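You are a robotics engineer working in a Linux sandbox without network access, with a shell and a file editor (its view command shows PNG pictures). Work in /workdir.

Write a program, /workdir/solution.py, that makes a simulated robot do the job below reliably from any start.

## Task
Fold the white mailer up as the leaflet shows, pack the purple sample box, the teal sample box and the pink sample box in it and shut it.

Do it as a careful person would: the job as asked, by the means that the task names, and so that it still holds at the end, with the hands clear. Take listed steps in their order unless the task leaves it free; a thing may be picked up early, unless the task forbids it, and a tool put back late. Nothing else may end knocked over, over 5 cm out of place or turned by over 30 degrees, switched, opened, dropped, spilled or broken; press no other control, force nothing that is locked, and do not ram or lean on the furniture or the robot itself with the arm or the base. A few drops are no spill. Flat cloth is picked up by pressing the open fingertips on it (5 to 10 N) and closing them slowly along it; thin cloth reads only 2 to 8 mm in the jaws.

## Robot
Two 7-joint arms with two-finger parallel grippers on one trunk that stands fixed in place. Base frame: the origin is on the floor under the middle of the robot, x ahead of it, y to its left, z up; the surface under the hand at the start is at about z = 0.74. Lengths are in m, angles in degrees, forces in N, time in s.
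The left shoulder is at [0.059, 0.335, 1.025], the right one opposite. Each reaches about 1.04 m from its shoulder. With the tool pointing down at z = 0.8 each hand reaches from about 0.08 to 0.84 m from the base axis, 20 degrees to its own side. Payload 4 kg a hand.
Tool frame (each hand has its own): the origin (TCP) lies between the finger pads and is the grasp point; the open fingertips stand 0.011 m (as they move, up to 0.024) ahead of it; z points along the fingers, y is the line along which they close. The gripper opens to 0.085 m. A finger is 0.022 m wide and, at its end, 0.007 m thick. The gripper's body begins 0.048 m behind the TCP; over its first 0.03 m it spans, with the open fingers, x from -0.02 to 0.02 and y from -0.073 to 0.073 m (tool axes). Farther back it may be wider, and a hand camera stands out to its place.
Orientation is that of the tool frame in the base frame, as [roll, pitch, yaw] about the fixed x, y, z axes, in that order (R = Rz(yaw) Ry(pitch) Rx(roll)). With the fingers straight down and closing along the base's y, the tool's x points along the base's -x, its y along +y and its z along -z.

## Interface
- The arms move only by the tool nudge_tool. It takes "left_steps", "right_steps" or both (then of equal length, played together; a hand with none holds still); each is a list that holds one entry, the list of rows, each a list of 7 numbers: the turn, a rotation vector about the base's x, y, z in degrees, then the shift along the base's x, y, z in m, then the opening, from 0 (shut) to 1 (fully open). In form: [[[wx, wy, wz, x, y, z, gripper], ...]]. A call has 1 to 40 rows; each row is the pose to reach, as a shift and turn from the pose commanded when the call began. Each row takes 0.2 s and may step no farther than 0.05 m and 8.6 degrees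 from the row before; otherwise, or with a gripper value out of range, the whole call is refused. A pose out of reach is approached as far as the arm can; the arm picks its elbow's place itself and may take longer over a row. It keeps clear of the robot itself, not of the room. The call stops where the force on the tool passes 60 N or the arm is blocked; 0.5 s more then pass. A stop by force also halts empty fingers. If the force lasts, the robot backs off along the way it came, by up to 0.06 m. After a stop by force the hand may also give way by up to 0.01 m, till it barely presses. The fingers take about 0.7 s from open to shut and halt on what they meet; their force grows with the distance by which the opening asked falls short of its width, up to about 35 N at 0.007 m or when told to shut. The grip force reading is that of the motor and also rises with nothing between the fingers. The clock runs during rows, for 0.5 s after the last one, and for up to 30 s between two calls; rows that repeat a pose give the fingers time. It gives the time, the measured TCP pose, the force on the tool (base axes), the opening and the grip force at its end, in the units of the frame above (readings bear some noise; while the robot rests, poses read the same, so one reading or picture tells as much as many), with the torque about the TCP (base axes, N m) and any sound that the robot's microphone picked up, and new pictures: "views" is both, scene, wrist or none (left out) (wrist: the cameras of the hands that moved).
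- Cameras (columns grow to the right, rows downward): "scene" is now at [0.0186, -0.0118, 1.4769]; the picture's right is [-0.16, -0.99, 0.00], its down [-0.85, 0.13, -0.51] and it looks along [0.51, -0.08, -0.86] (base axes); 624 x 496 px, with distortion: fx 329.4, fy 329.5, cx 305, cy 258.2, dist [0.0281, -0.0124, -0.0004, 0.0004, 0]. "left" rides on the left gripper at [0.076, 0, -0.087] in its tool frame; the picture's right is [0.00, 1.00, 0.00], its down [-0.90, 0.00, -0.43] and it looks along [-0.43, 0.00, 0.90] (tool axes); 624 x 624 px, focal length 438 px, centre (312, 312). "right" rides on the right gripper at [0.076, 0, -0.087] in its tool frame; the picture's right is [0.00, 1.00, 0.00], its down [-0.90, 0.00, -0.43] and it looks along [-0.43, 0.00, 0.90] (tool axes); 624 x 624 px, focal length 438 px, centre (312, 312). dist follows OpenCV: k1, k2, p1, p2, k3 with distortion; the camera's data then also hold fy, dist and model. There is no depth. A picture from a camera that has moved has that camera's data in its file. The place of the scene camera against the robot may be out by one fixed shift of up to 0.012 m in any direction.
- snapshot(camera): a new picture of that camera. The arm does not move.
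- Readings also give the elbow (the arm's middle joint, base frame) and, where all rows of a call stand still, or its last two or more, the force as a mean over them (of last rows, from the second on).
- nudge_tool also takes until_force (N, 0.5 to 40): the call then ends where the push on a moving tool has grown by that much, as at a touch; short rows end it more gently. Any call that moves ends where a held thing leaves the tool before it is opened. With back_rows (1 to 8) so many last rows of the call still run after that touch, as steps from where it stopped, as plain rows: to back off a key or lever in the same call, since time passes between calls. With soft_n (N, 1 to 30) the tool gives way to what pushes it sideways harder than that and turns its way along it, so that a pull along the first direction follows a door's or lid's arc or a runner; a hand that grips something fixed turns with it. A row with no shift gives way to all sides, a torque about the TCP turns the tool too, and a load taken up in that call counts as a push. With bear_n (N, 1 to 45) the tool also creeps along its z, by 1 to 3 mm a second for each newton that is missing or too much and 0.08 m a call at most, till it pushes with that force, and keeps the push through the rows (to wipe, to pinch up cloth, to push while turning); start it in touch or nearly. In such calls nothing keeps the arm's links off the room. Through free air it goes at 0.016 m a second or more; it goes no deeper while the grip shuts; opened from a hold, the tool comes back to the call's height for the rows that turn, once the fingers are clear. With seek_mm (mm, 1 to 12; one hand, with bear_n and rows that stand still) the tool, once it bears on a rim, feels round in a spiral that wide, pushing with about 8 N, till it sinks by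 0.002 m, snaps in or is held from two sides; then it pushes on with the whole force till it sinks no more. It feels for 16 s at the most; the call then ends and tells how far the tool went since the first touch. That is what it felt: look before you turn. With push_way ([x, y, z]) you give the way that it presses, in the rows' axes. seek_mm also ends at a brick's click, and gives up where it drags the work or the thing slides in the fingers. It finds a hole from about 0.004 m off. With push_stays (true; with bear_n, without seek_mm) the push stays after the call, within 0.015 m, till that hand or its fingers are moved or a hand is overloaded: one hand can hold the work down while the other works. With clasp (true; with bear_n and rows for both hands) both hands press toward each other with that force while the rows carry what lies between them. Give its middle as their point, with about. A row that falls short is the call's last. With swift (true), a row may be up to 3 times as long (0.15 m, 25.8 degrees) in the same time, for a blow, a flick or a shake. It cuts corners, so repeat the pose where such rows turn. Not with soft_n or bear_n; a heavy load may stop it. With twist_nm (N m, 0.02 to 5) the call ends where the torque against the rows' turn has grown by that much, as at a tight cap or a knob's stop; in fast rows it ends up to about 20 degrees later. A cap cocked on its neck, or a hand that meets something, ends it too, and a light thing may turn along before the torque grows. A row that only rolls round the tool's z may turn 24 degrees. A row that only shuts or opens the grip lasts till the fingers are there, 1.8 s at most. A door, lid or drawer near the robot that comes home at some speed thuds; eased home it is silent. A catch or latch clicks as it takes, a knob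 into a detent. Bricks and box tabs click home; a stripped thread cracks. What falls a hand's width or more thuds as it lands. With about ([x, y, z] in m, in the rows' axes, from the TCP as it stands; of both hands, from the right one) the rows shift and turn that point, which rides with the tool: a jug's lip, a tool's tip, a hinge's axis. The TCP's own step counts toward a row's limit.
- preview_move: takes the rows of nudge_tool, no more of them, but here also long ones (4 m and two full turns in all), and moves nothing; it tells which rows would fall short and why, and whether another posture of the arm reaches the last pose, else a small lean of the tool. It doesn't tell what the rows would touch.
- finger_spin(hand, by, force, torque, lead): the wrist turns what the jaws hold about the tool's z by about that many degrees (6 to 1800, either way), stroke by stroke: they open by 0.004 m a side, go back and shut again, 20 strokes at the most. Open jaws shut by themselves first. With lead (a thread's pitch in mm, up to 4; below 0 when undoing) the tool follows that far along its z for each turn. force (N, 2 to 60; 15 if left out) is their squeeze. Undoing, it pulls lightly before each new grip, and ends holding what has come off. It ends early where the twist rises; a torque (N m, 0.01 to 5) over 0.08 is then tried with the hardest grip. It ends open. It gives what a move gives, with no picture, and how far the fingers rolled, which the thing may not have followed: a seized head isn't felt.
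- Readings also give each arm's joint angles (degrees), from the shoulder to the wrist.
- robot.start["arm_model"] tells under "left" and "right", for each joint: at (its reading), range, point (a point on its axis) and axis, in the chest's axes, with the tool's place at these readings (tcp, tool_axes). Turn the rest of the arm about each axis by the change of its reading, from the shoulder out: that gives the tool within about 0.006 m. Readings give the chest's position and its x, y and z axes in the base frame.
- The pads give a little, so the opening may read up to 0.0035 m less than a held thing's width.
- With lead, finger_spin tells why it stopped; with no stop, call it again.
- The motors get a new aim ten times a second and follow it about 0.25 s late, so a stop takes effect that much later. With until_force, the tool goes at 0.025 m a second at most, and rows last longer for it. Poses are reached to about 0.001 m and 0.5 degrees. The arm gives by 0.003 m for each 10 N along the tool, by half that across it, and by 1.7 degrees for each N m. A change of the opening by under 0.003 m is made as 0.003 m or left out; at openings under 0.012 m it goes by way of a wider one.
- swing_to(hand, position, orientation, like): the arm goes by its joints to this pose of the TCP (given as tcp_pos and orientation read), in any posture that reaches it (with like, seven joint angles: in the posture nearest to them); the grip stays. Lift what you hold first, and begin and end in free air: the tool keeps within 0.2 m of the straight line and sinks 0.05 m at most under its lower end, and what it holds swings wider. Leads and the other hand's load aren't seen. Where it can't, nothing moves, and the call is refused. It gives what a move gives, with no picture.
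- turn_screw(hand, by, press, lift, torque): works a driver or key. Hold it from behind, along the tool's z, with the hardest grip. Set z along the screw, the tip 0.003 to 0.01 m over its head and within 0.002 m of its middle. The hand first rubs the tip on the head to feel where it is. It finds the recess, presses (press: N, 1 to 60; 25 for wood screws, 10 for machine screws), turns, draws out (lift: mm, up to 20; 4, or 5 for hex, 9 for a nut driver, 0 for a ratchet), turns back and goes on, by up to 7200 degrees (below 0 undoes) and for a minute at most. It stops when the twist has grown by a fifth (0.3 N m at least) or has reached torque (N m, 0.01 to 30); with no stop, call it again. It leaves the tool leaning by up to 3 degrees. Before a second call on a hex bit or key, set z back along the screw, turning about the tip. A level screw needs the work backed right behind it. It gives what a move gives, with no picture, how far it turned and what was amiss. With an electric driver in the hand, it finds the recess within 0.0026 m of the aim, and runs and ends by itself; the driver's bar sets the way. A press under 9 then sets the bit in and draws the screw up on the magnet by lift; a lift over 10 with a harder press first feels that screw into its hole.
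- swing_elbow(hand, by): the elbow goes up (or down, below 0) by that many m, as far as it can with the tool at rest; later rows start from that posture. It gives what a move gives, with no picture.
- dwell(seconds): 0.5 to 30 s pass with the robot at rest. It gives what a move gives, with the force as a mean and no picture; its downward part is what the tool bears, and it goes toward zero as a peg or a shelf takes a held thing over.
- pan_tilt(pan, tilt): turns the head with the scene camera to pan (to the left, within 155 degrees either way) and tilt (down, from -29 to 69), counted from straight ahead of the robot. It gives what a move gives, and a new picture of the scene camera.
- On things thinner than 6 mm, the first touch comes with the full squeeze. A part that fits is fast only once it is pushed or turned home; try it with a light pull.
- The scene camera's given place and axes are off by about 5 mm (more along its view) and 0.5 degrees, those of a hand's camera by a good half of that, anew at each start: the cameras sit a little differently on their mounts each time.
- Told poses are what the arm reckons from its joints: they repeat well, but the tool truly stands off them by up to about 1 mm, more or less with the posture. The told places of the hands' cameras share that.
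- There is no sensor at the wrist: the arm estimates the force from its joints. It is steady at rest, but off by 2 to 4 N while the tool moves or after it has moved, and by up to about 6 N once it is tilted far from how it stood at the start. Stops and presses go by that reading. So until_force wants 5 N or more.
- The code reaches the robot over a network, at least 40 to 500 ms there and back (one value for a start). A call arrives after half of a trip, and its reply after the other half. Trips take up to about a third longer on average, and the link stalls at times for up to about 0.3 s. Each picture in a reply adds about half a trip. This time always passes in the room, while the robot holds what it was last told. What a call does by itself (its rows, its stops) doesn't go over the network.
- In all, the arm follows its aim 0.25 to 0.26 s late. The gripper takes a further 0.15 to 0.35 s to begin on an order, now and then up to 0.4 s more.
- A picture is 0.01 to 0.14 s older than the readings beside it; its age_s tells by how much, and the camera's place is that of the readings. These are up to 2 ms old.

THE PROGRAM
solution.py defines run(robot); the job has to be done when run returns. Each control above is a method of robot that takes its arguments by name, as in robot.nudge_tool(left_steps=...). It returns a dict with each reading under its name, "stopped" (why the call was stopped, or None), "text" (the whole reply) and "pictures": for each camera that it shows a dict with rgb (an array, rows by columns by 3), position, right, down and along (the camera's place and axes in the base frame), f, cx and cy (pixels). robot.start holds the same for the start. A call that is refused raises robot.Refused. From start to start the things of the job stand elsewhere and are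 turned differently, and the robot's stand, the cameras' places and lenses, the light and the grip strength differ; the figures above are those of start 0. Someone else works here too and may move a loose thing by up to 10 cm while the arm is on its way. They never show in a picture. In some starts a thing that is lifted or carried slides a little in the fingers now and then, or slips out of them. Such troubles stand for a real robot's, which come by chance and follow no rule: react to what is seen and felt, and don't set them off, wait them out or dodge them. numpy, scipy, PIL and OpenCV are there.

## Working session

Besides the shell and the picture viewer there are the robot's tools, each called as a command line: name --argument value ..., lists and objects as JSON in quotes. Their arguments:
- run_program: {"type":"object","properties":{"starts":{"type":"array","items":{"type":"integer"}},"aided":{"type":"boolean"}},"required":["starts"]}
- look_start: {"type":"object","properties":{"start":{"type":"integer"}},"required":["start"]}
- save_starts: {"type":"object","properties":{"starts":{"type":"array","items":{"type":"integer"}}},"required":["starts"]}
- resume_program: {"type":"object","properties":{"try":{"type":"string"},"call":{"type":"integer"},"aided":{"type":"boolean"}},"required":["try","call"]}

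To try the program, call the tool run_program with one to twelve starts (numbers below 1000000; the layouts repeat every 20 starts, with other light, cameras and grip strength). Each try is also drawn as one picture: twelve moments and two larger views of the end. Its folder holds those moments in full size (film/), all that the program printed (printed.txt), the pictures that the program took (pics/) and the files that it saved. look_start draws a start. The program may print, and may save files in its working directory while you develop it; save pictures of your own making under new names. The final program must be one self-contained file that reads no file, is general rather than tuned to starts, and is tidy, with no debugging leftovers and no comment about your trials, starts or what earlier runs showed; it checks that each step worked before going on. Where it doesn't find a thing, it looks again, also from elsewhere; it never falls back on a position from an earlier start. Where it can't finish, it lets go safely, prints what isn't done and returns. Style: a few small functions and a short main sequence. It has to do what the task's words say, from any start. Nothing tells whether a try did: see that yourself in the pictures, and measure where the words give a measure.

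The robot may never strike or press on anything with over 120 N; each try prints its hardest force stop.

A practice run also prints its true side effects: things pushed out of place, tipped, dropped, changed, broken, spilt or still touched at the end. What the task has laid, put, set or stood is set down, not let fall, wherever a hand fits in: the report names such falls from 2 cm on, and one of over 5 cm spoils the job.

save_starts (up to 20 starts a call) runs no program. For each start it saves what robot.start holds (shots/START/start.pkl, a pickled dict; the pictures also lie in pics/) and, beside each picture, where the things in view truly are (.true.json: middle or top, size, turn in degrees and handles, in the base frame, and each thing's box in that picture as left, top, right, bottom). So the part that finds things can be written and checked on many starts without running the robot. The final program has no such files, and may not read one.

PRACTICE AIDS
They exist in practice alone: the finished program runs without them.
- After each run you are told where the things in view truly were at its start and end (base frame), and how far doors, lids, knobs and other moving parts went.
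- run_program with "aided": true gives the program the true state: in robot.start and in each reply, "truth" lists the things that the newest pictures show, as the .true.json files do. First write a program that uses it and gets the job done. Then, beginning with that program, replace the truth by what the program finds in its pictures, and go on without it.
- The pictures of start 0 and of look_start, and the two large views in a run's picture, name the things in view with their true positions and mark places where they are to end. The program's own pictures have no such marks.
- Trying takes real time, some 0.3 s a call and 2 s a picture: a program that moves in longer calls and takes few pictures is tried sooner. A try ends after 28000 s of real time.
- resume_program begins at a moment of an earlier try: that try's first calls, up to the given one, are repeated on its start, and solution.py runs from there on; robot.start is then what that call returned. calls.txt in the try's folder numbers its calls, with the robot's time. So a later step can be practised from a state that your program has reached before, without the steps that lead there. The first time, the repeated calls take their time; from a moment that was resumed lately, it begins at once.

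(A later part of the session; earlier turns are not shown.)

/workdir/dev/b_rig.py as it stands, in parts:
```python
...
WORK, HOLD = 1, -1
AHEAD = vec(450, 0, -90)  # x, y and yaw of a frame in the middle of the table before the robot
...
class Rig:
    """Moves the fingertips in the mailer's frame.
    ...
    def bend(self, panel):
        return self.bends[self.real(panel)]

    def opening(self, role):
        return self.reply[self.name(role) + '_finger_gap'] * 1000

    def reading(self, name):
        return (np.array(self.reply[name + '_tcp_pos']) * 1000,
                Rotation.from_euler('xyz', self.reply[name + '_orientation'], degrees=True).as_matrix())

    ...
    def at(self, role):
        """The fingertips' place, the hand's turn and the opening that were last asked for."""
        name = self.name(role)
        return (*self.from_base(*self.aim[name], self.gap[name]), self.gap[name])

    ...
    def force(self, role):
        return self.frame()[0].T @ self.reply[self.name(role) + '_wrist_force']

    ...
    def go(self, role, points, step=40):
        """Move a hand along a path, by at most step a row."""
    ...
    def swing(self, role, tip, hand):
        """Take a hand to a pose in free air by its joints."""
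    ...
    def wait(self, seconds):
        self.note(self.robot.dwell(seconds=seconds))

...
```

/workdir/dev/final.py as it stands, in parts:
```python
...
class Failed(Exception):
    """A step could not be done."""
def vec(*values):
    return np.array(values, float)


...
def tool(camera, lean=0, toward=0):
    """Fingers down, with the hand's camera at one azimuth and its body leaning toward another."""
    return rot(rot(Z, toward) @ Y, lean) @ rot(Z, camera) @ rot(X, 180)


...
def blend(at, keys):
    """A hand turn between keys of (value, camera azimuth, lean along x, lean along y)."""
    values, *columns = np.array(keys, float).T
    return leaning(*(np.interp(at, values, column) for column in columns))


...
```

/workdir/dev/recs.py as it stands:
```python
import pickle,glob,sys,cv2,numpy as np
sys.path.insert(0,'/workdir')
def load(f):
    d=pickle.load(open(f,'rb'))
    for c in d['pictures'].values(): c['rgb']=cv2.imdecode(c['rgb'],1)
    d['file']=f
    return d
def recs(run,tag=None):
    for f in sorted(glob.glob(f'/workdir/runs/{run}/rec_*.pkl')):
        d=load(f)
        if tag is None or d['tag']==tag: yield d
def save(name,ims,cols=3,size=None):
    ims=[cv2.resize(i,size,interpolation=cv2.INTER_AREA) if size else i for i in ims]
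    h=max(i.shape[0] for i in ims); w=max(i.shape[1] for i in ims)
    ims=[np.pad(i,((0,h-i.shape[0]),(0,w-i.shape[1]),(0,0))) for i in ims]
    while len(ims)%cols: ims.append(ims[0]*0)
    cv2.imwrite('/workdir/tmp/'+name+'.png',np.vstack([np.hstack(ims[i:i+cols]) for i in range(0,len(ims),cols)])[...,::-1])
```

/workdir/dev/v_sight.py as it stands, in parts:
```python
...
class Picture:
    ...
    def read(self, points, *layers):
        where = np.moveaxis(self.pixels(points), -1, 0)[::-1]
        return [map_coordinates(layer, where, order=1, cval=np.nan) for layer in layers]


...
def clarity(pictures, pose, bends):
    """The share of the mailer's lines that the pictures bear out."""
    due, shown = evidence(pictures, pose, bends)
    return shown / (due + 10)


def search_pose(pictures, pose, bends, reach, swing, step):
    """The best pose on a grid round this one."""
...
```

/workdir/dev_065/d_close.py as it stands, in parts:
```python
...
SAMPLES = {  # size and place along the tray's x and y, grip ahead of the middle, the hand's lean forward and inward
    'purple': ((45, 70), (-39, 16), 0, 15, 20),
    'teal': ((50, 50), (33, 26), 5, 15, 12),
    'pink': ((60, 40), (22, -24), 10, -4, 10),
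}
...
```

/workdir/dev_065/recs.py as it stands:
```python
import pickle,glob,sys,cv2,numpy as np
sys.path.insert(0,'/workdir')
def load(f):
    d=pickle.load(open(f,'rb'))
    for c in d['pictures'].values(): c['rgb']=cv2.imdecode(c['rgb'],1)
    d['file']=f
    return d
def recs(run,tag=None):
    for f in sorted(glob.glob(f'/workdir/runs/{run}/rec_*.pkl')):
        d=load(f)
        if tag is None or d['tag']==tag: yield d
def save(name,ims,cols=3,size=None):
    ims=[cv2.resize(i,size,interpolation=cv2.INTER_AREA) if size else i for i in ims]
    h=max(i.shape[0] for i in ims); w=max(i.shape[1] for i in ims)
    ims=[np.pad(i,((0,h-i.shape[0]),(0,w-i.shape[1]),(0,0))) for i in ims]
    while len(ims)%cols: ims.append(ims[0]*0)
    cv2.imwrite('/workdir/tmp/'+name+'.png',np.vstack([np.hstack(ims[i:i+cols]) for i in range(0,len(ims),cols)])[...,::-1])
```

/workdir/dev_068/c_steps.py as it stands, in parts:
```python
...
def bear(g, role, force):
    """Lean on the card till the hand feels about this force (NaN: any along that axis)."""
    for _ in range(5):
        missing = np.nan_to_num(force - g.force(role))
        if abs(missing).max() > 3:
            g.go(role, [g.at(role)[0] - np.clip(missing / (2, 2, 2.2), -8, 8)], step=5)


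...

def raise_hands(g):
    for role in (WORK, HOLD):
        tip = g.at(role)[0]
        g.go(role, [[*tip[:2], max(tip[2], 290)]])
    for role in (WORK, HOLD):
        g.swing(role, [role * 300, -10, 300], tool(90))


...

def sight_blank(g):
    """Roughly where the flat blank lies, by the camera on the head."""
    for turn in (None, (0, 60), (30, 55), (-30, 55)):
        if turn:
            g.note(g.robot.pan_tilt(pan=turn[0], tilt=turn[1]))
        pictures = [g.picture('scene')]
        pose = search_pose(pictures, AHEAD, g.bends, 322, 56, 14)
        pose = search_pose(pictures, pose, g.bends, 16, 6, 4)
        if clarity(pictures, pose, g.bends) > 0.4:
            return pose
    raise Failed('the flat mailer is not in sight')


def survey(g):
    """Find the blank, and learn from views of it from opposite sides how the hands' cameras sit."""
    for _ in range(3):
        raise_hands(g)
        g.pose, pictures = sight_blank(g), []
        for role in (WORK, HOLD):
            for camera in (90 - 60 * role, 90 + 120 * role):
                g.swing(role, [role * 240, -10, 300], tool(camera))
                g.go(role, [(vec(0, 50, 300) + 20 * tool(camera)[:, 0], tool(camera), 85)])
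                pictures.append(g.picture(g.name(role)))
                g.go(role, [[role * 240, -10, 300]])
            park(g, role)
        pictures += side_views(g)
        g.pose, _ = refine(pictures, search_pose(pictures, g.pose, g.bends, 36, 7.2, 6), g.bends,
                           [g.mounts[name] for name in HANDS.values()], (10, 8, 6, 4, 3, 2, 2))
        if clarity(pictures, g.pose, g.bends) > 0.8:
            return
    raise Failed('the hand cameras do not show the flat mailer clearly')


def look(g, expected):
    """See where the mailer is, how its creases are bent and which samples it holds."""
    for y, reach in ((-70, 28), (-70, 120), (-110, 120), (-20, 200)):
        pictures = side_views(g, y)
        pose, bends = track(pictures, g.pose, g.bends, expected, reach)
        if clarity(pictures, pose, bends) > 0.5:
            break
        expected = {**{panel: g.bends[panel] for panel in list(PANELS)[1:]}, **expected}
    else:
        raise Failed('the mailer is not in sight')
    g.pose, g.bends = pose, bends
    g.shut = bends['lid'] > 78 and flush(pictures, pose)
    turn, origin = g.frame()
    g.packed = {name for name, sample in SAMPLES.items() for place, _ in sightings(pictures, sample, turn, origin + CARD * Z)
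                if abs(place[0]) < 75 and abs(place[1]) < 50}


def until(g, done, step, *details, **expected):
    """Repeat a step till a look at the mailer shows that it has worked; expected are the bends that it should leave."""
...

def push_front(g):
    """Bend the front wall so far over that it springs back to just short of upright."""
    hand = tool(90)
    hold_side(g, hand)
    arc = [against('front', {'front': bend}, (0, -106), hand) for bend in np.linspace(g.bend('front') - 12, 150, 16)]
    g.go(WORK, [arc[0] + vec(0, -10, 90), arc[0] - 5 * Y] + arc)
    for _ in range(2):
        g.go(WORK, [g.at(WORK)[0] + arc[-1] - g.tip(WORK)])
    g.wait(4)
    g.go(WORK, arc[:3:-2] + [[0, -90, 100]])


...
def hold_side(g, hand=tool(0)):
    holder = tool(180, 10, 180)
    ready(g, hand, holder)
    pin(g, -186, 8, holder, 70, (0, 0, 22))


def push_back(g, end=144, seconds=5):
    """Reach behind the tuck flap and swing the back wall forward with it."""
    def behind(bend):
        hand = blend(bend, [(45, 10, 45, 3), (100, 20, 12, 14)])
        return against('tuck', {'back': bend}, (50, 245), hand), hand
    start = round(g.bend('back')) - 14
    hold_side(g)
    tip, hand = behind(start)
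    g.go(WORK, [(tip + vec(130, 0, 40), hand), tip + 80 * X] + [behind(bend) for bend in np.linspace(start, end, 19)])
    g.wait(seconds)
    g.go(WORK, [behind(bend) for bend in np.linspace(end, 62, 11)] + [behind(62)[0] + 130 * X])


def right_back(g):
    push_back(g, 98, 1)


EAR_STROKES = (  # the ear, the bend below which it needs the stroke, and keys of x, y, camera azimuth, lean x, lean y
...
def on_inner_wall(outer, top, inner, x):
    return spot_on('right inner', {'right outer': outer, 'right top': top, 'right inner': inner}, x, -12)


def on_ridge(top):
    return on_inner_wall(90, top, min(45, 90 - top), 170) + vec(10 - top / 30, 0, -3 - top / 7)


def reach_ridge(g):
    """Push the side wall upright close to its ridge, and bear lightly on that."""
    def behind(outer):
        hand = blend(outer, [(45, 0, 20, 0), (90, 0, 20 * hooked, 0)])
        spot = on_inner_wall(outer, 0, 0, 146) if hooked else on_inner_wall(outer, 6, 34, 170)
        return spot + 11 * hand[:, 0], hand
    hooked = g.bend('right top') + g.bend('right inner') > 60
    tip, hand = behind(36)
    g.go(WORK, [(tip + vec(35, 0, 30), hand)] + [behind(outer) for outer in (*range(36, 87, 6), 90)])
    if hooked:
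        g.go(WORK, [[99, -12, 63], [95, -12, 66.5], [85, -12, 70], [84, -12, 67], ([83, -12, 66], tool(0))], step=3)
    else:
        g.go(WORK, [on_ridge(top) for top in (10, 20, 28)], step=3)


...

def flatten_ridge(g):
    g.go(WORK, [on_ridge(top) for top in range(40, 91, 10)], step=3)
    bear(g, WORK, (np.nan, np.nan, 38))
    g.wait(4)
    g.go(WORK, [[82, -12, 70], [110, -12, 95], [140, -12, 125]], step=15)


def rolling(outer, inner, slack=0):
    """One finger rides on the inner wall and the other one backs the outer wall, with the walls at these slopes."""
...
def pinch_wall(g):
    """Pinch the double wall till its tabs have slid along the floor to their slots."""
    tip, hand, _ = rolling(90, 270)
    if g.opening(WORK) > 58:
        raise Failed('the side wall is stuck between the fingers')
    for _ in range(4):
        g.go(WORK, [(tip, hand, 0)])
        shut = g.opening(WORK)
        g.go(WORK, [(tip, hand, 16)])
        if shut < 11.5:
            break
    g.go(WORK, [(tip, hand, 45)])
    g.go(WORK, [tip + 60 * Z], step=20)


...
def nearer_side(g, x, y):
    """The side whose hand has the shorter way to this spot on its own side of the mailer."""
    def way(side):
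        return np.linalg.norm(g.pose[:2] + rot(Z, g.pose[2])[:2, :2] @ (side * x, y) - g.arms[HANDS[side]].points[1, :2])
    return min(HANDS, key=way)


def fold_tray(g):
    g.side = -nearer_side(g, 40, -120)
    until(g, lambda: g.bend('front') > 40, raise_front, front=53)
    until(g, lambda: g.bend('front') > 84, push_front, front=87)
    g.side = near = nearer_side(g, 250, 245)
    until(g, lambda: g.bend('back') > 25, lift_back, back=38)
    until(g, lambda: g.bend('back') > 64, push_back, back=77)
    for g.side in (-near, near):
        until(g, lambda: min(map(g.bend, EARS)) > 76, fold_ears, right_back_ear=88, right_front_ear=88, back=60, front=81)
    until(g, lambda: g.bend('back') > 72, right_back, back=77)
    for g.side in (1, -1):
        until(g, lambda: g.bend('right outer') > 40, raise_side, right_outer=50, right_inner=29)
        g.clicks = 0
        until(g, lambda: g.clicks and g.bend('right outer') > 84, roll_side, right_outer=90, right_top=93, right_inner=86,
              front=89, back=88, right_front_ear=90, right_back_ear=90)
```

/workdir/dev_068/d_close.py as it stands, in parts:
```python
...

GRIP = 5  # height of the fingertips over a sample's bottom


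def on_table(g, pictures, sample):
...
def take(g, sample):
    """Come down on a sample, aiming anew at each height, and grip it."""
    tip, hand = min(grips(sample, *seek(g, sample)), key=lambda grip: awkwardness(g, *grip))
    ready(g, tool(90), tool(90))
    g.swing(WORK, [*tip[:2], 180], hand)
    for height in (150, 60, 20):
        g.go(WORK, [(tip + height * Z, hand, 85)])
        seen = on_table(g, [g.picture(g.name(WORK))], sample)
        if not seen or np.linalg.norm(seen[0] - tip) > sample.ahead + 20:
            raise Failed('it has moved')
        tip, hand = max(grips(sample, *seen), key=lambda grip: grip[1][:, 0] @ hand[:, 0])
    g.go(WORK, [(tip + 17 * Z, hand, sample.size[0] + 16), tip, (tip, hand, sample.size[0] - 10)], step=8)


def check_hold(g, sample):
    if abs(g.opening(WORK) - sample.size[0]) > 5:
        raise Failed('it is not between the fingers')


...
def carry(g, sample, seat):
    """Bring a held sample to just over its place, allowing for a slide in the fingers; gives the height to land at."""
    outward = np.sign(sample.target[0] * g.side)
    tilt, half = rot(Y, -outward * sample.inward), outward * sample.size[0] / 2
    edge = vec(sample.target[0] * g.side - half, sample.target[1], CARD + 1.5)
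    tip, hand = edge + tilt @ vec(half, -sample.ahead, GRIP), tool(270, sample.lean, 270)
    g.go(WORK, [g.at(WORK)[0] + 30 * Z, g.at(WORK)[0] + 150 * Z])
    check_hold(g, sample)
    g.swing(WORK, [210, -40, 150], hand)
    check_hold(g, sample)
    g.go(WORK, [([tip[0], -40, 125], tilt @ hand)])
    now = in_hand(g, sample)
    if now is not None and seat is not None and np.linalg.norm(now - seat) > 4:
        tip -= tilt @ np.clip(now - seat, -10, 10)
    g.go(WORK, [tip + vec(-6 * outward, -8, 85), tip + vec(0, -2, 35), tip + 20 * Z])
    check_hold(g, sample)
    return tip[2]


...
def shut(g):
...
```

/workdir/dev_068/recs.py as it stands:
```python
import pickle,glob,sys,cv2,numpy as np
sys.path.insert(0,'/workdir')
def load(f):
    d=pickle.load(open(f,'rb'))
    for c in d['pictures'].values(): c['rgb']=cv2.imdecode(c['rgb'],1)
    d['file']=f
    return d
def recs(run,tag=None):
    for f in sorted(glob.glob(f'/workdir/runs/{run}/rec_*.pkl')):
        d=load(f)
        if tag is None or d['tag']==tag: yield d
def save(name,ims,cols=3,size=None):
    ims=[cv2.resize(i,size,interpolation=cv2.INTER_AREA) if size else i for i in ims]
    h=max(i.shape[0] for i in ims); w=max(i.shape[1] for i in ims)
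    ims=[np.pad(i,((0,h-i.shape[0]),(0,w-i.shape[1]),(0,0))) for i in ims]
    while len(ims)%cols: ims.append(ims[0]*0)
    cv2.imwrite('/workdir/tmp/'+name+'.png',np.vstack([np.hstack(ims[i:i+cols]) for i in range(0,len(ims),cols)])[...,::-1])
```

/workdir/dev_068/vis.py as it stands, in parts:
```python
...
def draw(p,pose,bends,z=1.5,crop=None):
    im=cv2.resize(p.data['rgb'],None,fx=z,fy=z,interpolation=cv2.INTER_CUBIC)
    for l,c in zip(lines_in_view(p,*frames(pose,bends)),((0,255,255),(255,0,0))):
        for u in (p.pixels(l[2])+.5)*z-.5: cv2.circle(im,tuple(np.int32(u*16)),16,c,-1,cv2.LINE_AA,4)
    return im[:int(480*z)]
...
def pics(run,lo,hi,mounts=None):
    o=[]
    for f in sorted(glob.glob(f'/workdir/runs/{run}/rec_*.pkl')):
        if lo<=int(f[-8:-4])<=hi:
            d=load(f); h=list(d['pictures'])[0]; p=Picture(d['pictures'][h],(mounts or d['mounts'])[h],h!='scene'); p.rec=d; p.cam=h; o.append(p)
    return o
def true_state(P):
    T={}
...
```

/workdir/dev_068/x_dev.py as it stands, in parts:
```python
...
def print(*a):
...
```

```bash
cd /workdir; python3 - <<'EOF'
def sub(p,*pairs):
    s=open(p).read()
    for a,b in pairs:
        assert s.count(a)==1,(p,a,s.count(a))
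        s=s.replace(a,b)
    open(p,'w').write(s)
sub('dev/c_steps.py',
('''def sight_blank(g):
    """Roughly where the flat blank lies, by the camera on the head."""
    for turn''','''def sight_mailer(g):
    """Roughly where the mailer is, by the camera on the head."""
    raise_hands(g)
    for turn'''),
("raise Failed('the flat mailer is not in sight')","raise Failed('the mailer is not in sight')"),
('''        raise_hands(g)
        g.pose, pictures = sight_blank(g), []''','''        g.pose, pictures = sight_mailer(g), []'''),
("g.go(role, [(vec(0, 50, 300) + 20 * tool(camera)[:, 0], tool(camera), 85)])","g.go(role, [(vec(0, 40, 190) + 20 * tool(camera)[:, 0], tool(camera), 85)])"),
("if clarity(pictures, g.pose, g.bends) > 0.8:","if min(clarity([picture], g.pose, g.bends) for picture in pictures) > 0.65:"),
('''    for y, reach in ((-70, 28), (-70, 120), (-110, 120), (-20, 200)):
        pictures''','''    for y, reach in ((-70, 28), (-70, 120), (-110, 60), (-20, 120)):
        if y != -70:
            with suppress(Failed):
                g.pose = sight_mailer(g)
        pictures'''),
('''def push_front(g):
    """Bend the front wall so far over that it springs back to just short of upright."""
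''','''def push_front(g, end=152, seconds=4):
    """Bend the front wall so far over that it springs back to just short of upright."""
'''),
("(0, -106), hand) for bend in np.linspace(g.bend('front') - 12, 150, 16)]","(-25, -106), hand) for bend in np.linspace(g.bend('front') - 12, end, 16)]"),
('''    g.wait(4)
    g.go(WORK, arc[:3:-2] + [[0, -90, 100]])
''','''    g.wait(seconds)
    g.go(WORK, arc[:3:-2] + [[-25, -90, 100]])


def right_front(g):
    """Stand the front wall up again: leaning out, it would lift its ears against the ridges."""
    push_front(g, 91, 1)
'''),
("holder, 70, (0, 0, 22))","holder, 70, (0, 0, 36))"),
('''    def behind(outer):
        hand = blend(outer, [(45, 0, 20, 0), (90, 0, 20 * hooked, 0)])
        spot = on_inner_wall(outer, 0, 0, 146) if hooked else on_inner_wall(outer, 6, 34, 170)
        return spot + 11 * hand[:, 0], hand
    hooked = g.bend('right top') + g.bend('right inner') > 60
    tip, hand = behind(36)
    g.go(WORK, [(tip + vec(35, 0, 30), hand)] + [behind(outer) for outer in (*range(36, 87, 6), 90)])
    if hooked:
        g.go(WORK, [[99, -12, 63], [95, -12, 66.5], [85, -12, 70], [84, -12, 67], ([83, -12, 66], tool(0))], step=3)
    else:
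        g.go(WORK, [on_ridge(top) for top in (10, 20, 28)], step=3)
''','''    def behind(outer):
        hand = blend(outer, [(45, 0, 20, 0), (90, 0, 0, 0)])
        return on_inner_wall(outer, 6, 34, 170) + 11 * hand[:, 0], hand
    tip, hand = behind(36)
    g.go(WORK, [(tip + vec(35, 0, 30), hand)] + [behind(outer) for outer in (*range(36, 87, 6), 90)])
    g.go(WORK, [on_ridge(top) for top in (10, 20, 28, *range(40, 91, 10))], step=3)
    bear(g, WORK, (np.nan, np.nan, 38))
    g.wait(4)
    g.go(WORK, [[82, -12, 70], [110, -12, 95], [140, -12, 125]], step=15)
'''),
('''def reach_ridge(g):
    """Push the side wall upright close to its ridge, and bear lightly on that."""''','''def crease_ridge(g):
    """Push the side wall upright close to its ridge, and press that flat."""'''),
('''def flatten_ridge(g):
    g.go(WORK, [on_ridge(top) for top in range(40, 91, 10)], step=3)
    bear(g, WORK, (np.nan, np.nan, 38))
    g.wait(4)
    g.go(WORK, [[82, -12, 70], [110, -12, 95], [140, -12, 125]], step=15)


''',''),
('''    """Pinch the double wall till its tabs have slid along the floor to their slots."""''','''    """Pinch the double wall till its tabs have slid along the floor to their slots, and draw them down into those."""'''),
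('''        shut = g.opening(WORK)
        g.go(WORK, [(tip, hand, 16)])
        if shut < 11.5:
            break
    g.go(WORK, [(tip, hand, 45)])
''','''        if g.opening(WORK) < 11.5:
            for depth in (12, 17, 21, 24):
                if not g.clicks and g.force(WORK)[2] < 42:
                    g.go(WORK, [tip - depth * Z], step=3)
            g.go(WORK, [tip - 4 * Z])
            break
        g.go(WORK, [(tip, hand, 16)])
    g.go(WORK, [(tip - 3 * Z, hand, 45)])
'''),
('''        reach_ridge(g)
        flatten_ridge(g)
''','''        if g.bend('right top') + g.bend('right inner') < 60:
            crease_ridge(g)
'''),
('''    until(g, lambda: g.bend('back') > 72, right_back, back=77)
''','''    until(g, lambda: g.bend('front') > 83.5, right_front, front=87)
    until(g, lambda: g.bend('back') > 72, right_back, back=77)
'''),
("until(g, lambda: g.bend('front') > 84, push_front, front=87)","until(g, lambda: g.bend('front') > 85, push_front, front=88)"),
)
sub('dev/d_close.py',
('''GRIP = 5  # height of the fingertips over a sample's bottom
''','''GRIP = 5    # height of the fingertips over a sample's bottom
LANE = 250  # x from which on a hand can swing past the open lid
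'''),
("g.swing(WORK, [*tip[:2], 180], hand)","g.swing(WORK, [max(tip[0], LANE), tip[1], 180], hand)"),
('''    g.go(WORK, [g.at(WORK)[0] + 30 * Z, g.at(WORK)[0] + 150 * Z])
    check_hold(g, sample)
    g.swing(WORK, [210, -40, 150], hand)
''','''    x, y, _ = g.at(WORK)[0]
    g.go(WORK, [[x, y, 35], [x, y, 150], [max(x, LANE), y, 150]])
    check_hold(g, sample)
    g.swing(WORK, [LANE, -40, 150], hand)
'''))
EOF
grep -n "right_front\|def crease_ridge" dev/c_steps.py; cat > dev/t1.py <<'EOF'

def run(robot):
    g=Rig(robot)
    for k in g.mounts: g.mounts[k]=np.r_[g.mounts[k],0,0][:8]
    look(g,{})
    for name in SAMPLES:
        until(g, lambda: name in g.packed, pack, name)
    shut(g)
EOF
dev/lg 068_start26 | tail -12; tail -3 runs/068_start26/states.txt | cut -c1-30;  tail -5 runs/068_start26/moves.txt
```

```text
167:def right_front(g):
258:def crease_ridge(g):
366:        until(g, lambda: min(map(g.bend, EARS)) > 76, fold_ears, right_back_ear=88, right_front_ear=88, back=60, front=81)
367:    until(g, lambda: g.bend('front') > 83.5, right_front, front=87)
373:              front=89, back=88, right_front_ear=90, right_back_ear=90)
 in hand 371 [0. -0.6 2.8]
 in hand 375 [0. -0.3 2.8]
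## pack_purple-1 393 1060s cpu1 q0.76 [340.9 -88.9 -75.4] pu | err [0.9 -0.2 -0.4] pu[-40.2 15.7 11.]t0
 seen 401 (array([94.4, 344.6, -0.]), -2)
 seen 401 (array([94.4, 344.6, -0.]), -2)
 seen 408 (array([93.5, 346.2, -0.]), 88)
 seen 410 (array([93.9, 345.9, -0.]), 88)
 seen 412 (array([93.9, 346.2, 0.]), 88)
 in hand 414 [0. 1.5 -0.8]
 in hand 418 [0. 1.7 -1.]
## pack_teal-1 460 1235s cpu69 q-0.40/-0.20/-0.20/0.08 [340.9 -88.9 -75.4] pu | err [-142.1 212.3 -41.1] LW-11 lid-6 pu[200.4 66.6 11.]t0
Not done, the mailer is not shut (packed: purple): the mailer is not in sight
roll_side-1 350 gASVMQUAAAAAAA
pack_purple-1 393 gASVPAUAAAAA
pack_teal-1 460 gASVPAUAAAAAAA
424 [1121] let_down:5 L p[-32.1  21.2  14.3] e[-0.7  0.2 -0.3] F[-0.  -2.3  1. ] g49
425 [1122] let_down:7 L p[-32.7  20.8  14.8] e[-0.3 -0.2  0.2] F[ 0.4 -2.3  0.9] g56
426 [1124] let_down:8 L p[-27.6  15.8  33.7] e[-0.2  0.   0.2] F[-0.7 -0.5 -0.5] g56
427 [1125] let_down:9 L p[-15.6   0.   90.1] e[-0.3 -0.3 -0.1] F[ 1. -0.  1.] g56
428 [1127] pack:12 L p[ 99.7 -29.9 200.5] e[-0.3  0.1  0.5] F[-0.6 -0.7  2. ] g56
```

```bash
cd /workdir; python3 - <<'EOF'
exec(open('/dev/stdin').read()) if 0 else None
def sub(p,*pairs):
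    s=open(p).read()
    for a,b in pairs:
        assert s.count(a)==1,(p,a,s.count(a))
        s=s.replace(a,b)
    open(p,'w').write(s)
open('dev/ed.py','w').write('''def sub(p,*pairs):
    s=open(p).read()
    for a,b in pairs:
        assert s.count(a)==1,(p,a,s.count(a))
        s=s.replace(a,b)
    open(p,'w').write(s)
''')
sub('dev/c_steps.py',
('''    until(g, lambda: g.bend('front') > 83.5, right_front, front=87)
    until(g, lambda: g.bend('back') > 72, right_back, back=77)
''','''    until(g, lambda: g.bend('back') > 72, right_back, back=77)
    g.side = far
    until(g, lambda: g.bend('front') > 83.5, right_front, front=87)
'''),
("g.side = -nearer_side(g, 40, -120)","g.side = far = -nearer_side(g, 40, -120)"))
EOF
cat > dev/t1.py <<'EOF'

def run(robot):
    g=Rig(robot)
    for k in g.mounts: g.mounts[k]=np.r_[g.mounts[k],0,0][:8]
    g.aim={n:g.reading(n) for n in g.aim}; g.gap={'left':56,'right':0}
    look(g,{})
    for name in SAMPLES:
        until(g, lambda: name in g.packed, pack, name)
    shut(g)
EOF
dev/res 068_start26 pack_teal-1; dev/mk dev/t1.py
```

```text
pack_teal-1 460
```

resume_program --try "068_start26" --call 428 --aided true

```text
start 26: the program crashed; ended at 1284 s after 54 calls; force stops 0; side effects: none; picture: runs/073_start26/film.png
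truly, at the start (base frame, m): white mailer middle [0.336, -0.092, 0.741], turned -73.0 degrees; purple sample box middle [0.507, 0.203, 0.748], turned 55.0 degrees; white mailer inside top [0.34, -0.09, 0.743], turned -73.0 degrees; teal sample box middle [0.652, 0.09, 0.748], turned 107.0 degrees; pink sample box middle [0.547, -0.231, 0.748], turned 115.0 degrees; white mailer right back ear middle [0.451, -0.172, 0.741], turned to 0.0 degrees (shut 90.0, open 0.0); white mailer right lid wing middle [0.533, -0.137, 0.741], turned to 0.0 degrees (shut 90.0, open 0.0); white mailer right wall top middle [0.381, -0.24, 0.741], turned to 0.0 degrees (shut 90.0, open 0.0); white mailer right inner wall middle [0.391, -0.273, 0.741], turned to 0.0 degrees (shut 90.0, open 0.0); white mailer right outer wall middle [0.371, -0.207, 0.741], turned to -0.0 degrees (shut 90.0, open 0.0); white mailer back wall middle [0.421, -0.066, 0.741], turned to -0.0 degrees (shut 90.0, open 0.0); white mailer lid middle [0.503, -0.041, 0.741], turned to -0.0 degrees (shut 90.0, open 0.0); white mailer left lid wing middle [0.475, 0.055, 0.741], turned to 0.0 degrees (shut 90.0, open 0.0); white mailer right front ear middle [0.285, -0.222, 0.741], turned to -0.0 degrees (shut 90.0, open 0.0); white mailer tuck flap middle [0.582, -0.017, 0.741], turned to -0.0 degrees (shut 90.0, open 0.0); white mailer left back ear middle [0.387, 0.039, 0.741], turned to 0.0 degrees (shut 90.0, open 0.0)
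truly, at the end (base frame, m): white mailer middle [0.483, -0.301, 0.741], turned -34.0 degrees; purple sample box middle [0.456, -0.266, 0.751], turned 56.0 degrees; white mailer inside top [0.485, -0.298, 0.743], turned -34.0 degrees; teal sample box middle [0.375, -0.116, 0.748], turned 105.0 degrees; pink sample box middle [0.548, -0.231, 0.748], turned 114.0 degrees; white mailer tuck flap middle [0.505, -0.269, 0.941], turned to 1.1 degrees (shut 90.0, open 0.0); white mailer left lid wing middle [0.426, -0.208, 0.859], turned to 11.2 degrees (shut 90.0, open 0.0); white mailer lid middle [0.511, -0.261, 0.859], turned to 6.2 degrees (shut 90.0, open 0.0); white mailer left wall top middle [0.413, -0.253, 0.804], turned to 92.7 degrees (shut 90.0, open 0.0); white mailer left outer wall middle [0.41, -0.251, 0.773], turned to 89.6 degrees (shut 90.0, open 0.0); white mailer left front ear middle [0.395, -0.279, 0.772], turned to 89.5 degrees (shut 90.0, open 0.0); white mailer left inner wall middle [0.416, -0.255, 0.773], turned to 86.7 degrees (shut 90.0, open 0.0); white mailer front wall middle [0.451, -0.348, 0.773], turned to 89.5 degrees (shut 90.0, open 0.0); white mailer back wall middle [0.515, -0.255, 0.773], turned to 90.8 degrees (shut 90.0, open 0.0); white mailer right wall top middle [0.553, -0.349, 0.804], turned to 92.6 degrees (shut 90.0, open 0.0); white mailer right inner wall middle [0.55, -0.347, 0.773], turned to 86.7 degrees (shut 90.0, open 0.0)
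truly, parts that move: white mailer right back ear turns from 90 (shut) to 0 (open) degrees: 0 at the start, -2 to 142.2 on the way, 89.5 at the end; white mailer right lid wing turns from 90 (shut) to 0 (open) degrees: 0 at the start, 0 to 0.2 on the way, 0.1 at the end; white mailer right wall top turns from 90 (shut) to 0 (open) degrees: 0 at the start, -0.5 to 94.3 on the way, 92.6 at the end; white mailer right inner wall turns from 90 (shut) to 0 (open) degrees: 0 at the start, 0 to 110 on the way, 86.7 at the end; white mailer right outer wall turns from 90 (shut) to 0 (open) degrees: -0 at the start, -0.1 to 90.5 on the way, 89.6 at the end; white mailer back wall turns from 90 (shut) to 0 (open) degrees: -0 at the start, -0 to 92.4 on the way, 90.8 at the end; white mailer lid turns from 90 (shut) to 0 (open) degrees: -0 at the start, -0 to 20.5 on the way, 6.2 at the end; white mailer left lid wing turns from 90 (shut) to 0 (open) degrees: 0 at the start, 0 to 29.1 on the way, 11.2 at the end
Traceback (most recent call last):
  File "solution.py", line 1290, in run
    look(g,{})
    ~~~~^^^^^^
  File "solution.py", line 1267, in look
    try: _look(g,expected)
         ~~~~~^^^^^^^^^^^^
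  File "solution.py", line 697, in look
    raise Failed('the mailer is not in sight')
<run_path>.Failed: the mailer is not in sight
```

```bash
cd /workdir; cat runs/073_start26/log.txt; dev/py <<'EOF'
from vis import *
A=pics('073_start26',0,999); print([(p.cam,p.rec['tag'],p.rec['pose']) for p in A])
S_=[p for p in A if p.cam=='scene']
true,B=true_state(A); print(true)
b=S_[0].rec['bends']
for p in S_[:4]:
    t=time.time(); pose=search_pose([p],AHEAD,b,322,56,14); p2=search_pose([p],pose,b,16,6,4)
    print(pose,p2,clarity([p],p2,b),clarity([p],true,b),clarity([p],search_pose([p],true,b,16,6,4),b),time.time()-t)
save('a',[draw(p,true,b,1) for p in S_[:4]],2)
EOF
```

```text
## look-1 514 1283s cpu82 q-0.39/-0.00/0.17/0.17/0.16/0.18/-0.32/0.18/0.17/0.15/0.17/-0.23 [340.9 -88.9 -75.4]  pu   | err [-142.1  212.3  -41.1] LW-11 lid-6
[('left', 'both_views', array([340.9, -88.9, -75.4])), ('right', 'both_views', array([340.9, -88.9, -75.4])), ('left', 'both_views', array([340.9, -88.9, -75.4])), ('right', 'both_views', array([340.9, -88.9, -75.4])), ('scene', 'sight_mailer', array([340.9, -88.9, -75.4])), ('scene', 'sight_mailer', array([340.9, -88.9, -75.4])), ('scene', 'sight_mailer', array([340.9, -88.9, -75.4])), ('scene', 'sight_mailer', array([340.9, -88.9, -75.4])), ('left', 'both_views', array([340.9, -88.9, -75.4])), ('right', 'both_views', array([340.9, -88.9, -75.4])), ('scene', 'sight_mailer', array([340.9, -88.9, -75.4])), ('scene', 'sight_mailer', array([340.9, -88.9, -75.4])), ('scene', 'sight_mailer', array([340.9, -88.9, -75.4])), ('scene', 'sight_mailer', array([340.9, -88.9, -75.4])), ('left', 'both_views', array([340.9, -88.9, -75.4])), ('right', 'both_views', array([340.9, -88.9, -75.4]))]
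[ 483.  -301.2  -34.3]
[ 772.  -168.   -95.6] [ 780.  -180.  -101.6] 0.16928611233493082 0.15570834068351028 0.30006075422734585 0.6348645687103271
[ 772.  -168.   -95.6] [ 780. -180. -100.] 0.1726010799128032 0.15766762331851597 0.301575621309351 0.6143672466278076
[ 772.  -182.  -101.2] [ 780.  -166.  -100.8] 0.16144595897393788 0.19374591291819124 0.41405348204147324 0.6267170906066895
[ 772.  -154.  -101.2] [ 788. -146.  -96.] 0.18027405320077472 -0.07763442679730943 0.2828060497140182 0.638390064239502
```

View /workdir/tmp/a.png

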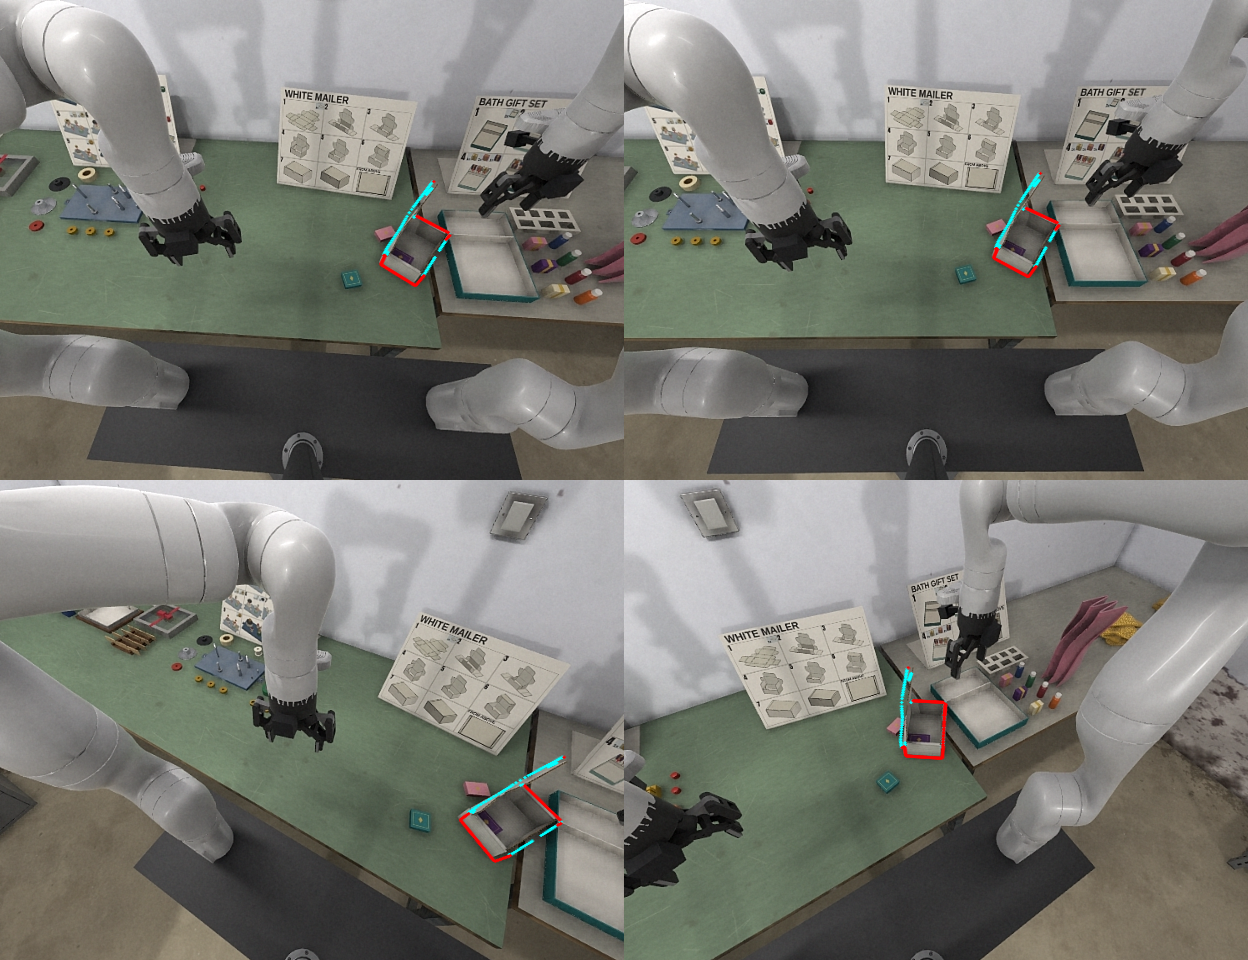

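```bash
cd /workdir; python3 - <<'EOF'
exec(open('dev/ed.py').read())
sub('dev/c_steps.py',
('''    for y, reach in ((-70, 28), (-70, 120), (-110, 60), (-20, 120)):
        if y != -70:
            with suppress(Failed):
                g.pose = sight_mailer(g)
''','''    for y, reach in ((-70, 28), (-70, 120), (-110, 120), (-20, 200)):
'''),
('''def sight_mailer(g):
    """Roughly where the mailer is, by the camera on the head."""''','''def sight_blank(g):
    """Roughly where the flat blank lies, by the camera on the head."""'''),
("sight_mailer(g), []","sight_blank(g), []"),
("""            return pose
    raise Failed('the mailer is not in sight')""","""            return pose
    raise Failed('the flat mailer is not in sight')"""))
EOF
echo 'STATE=""' > dev/state.py; dev/mk
```

```text
(no output)
```

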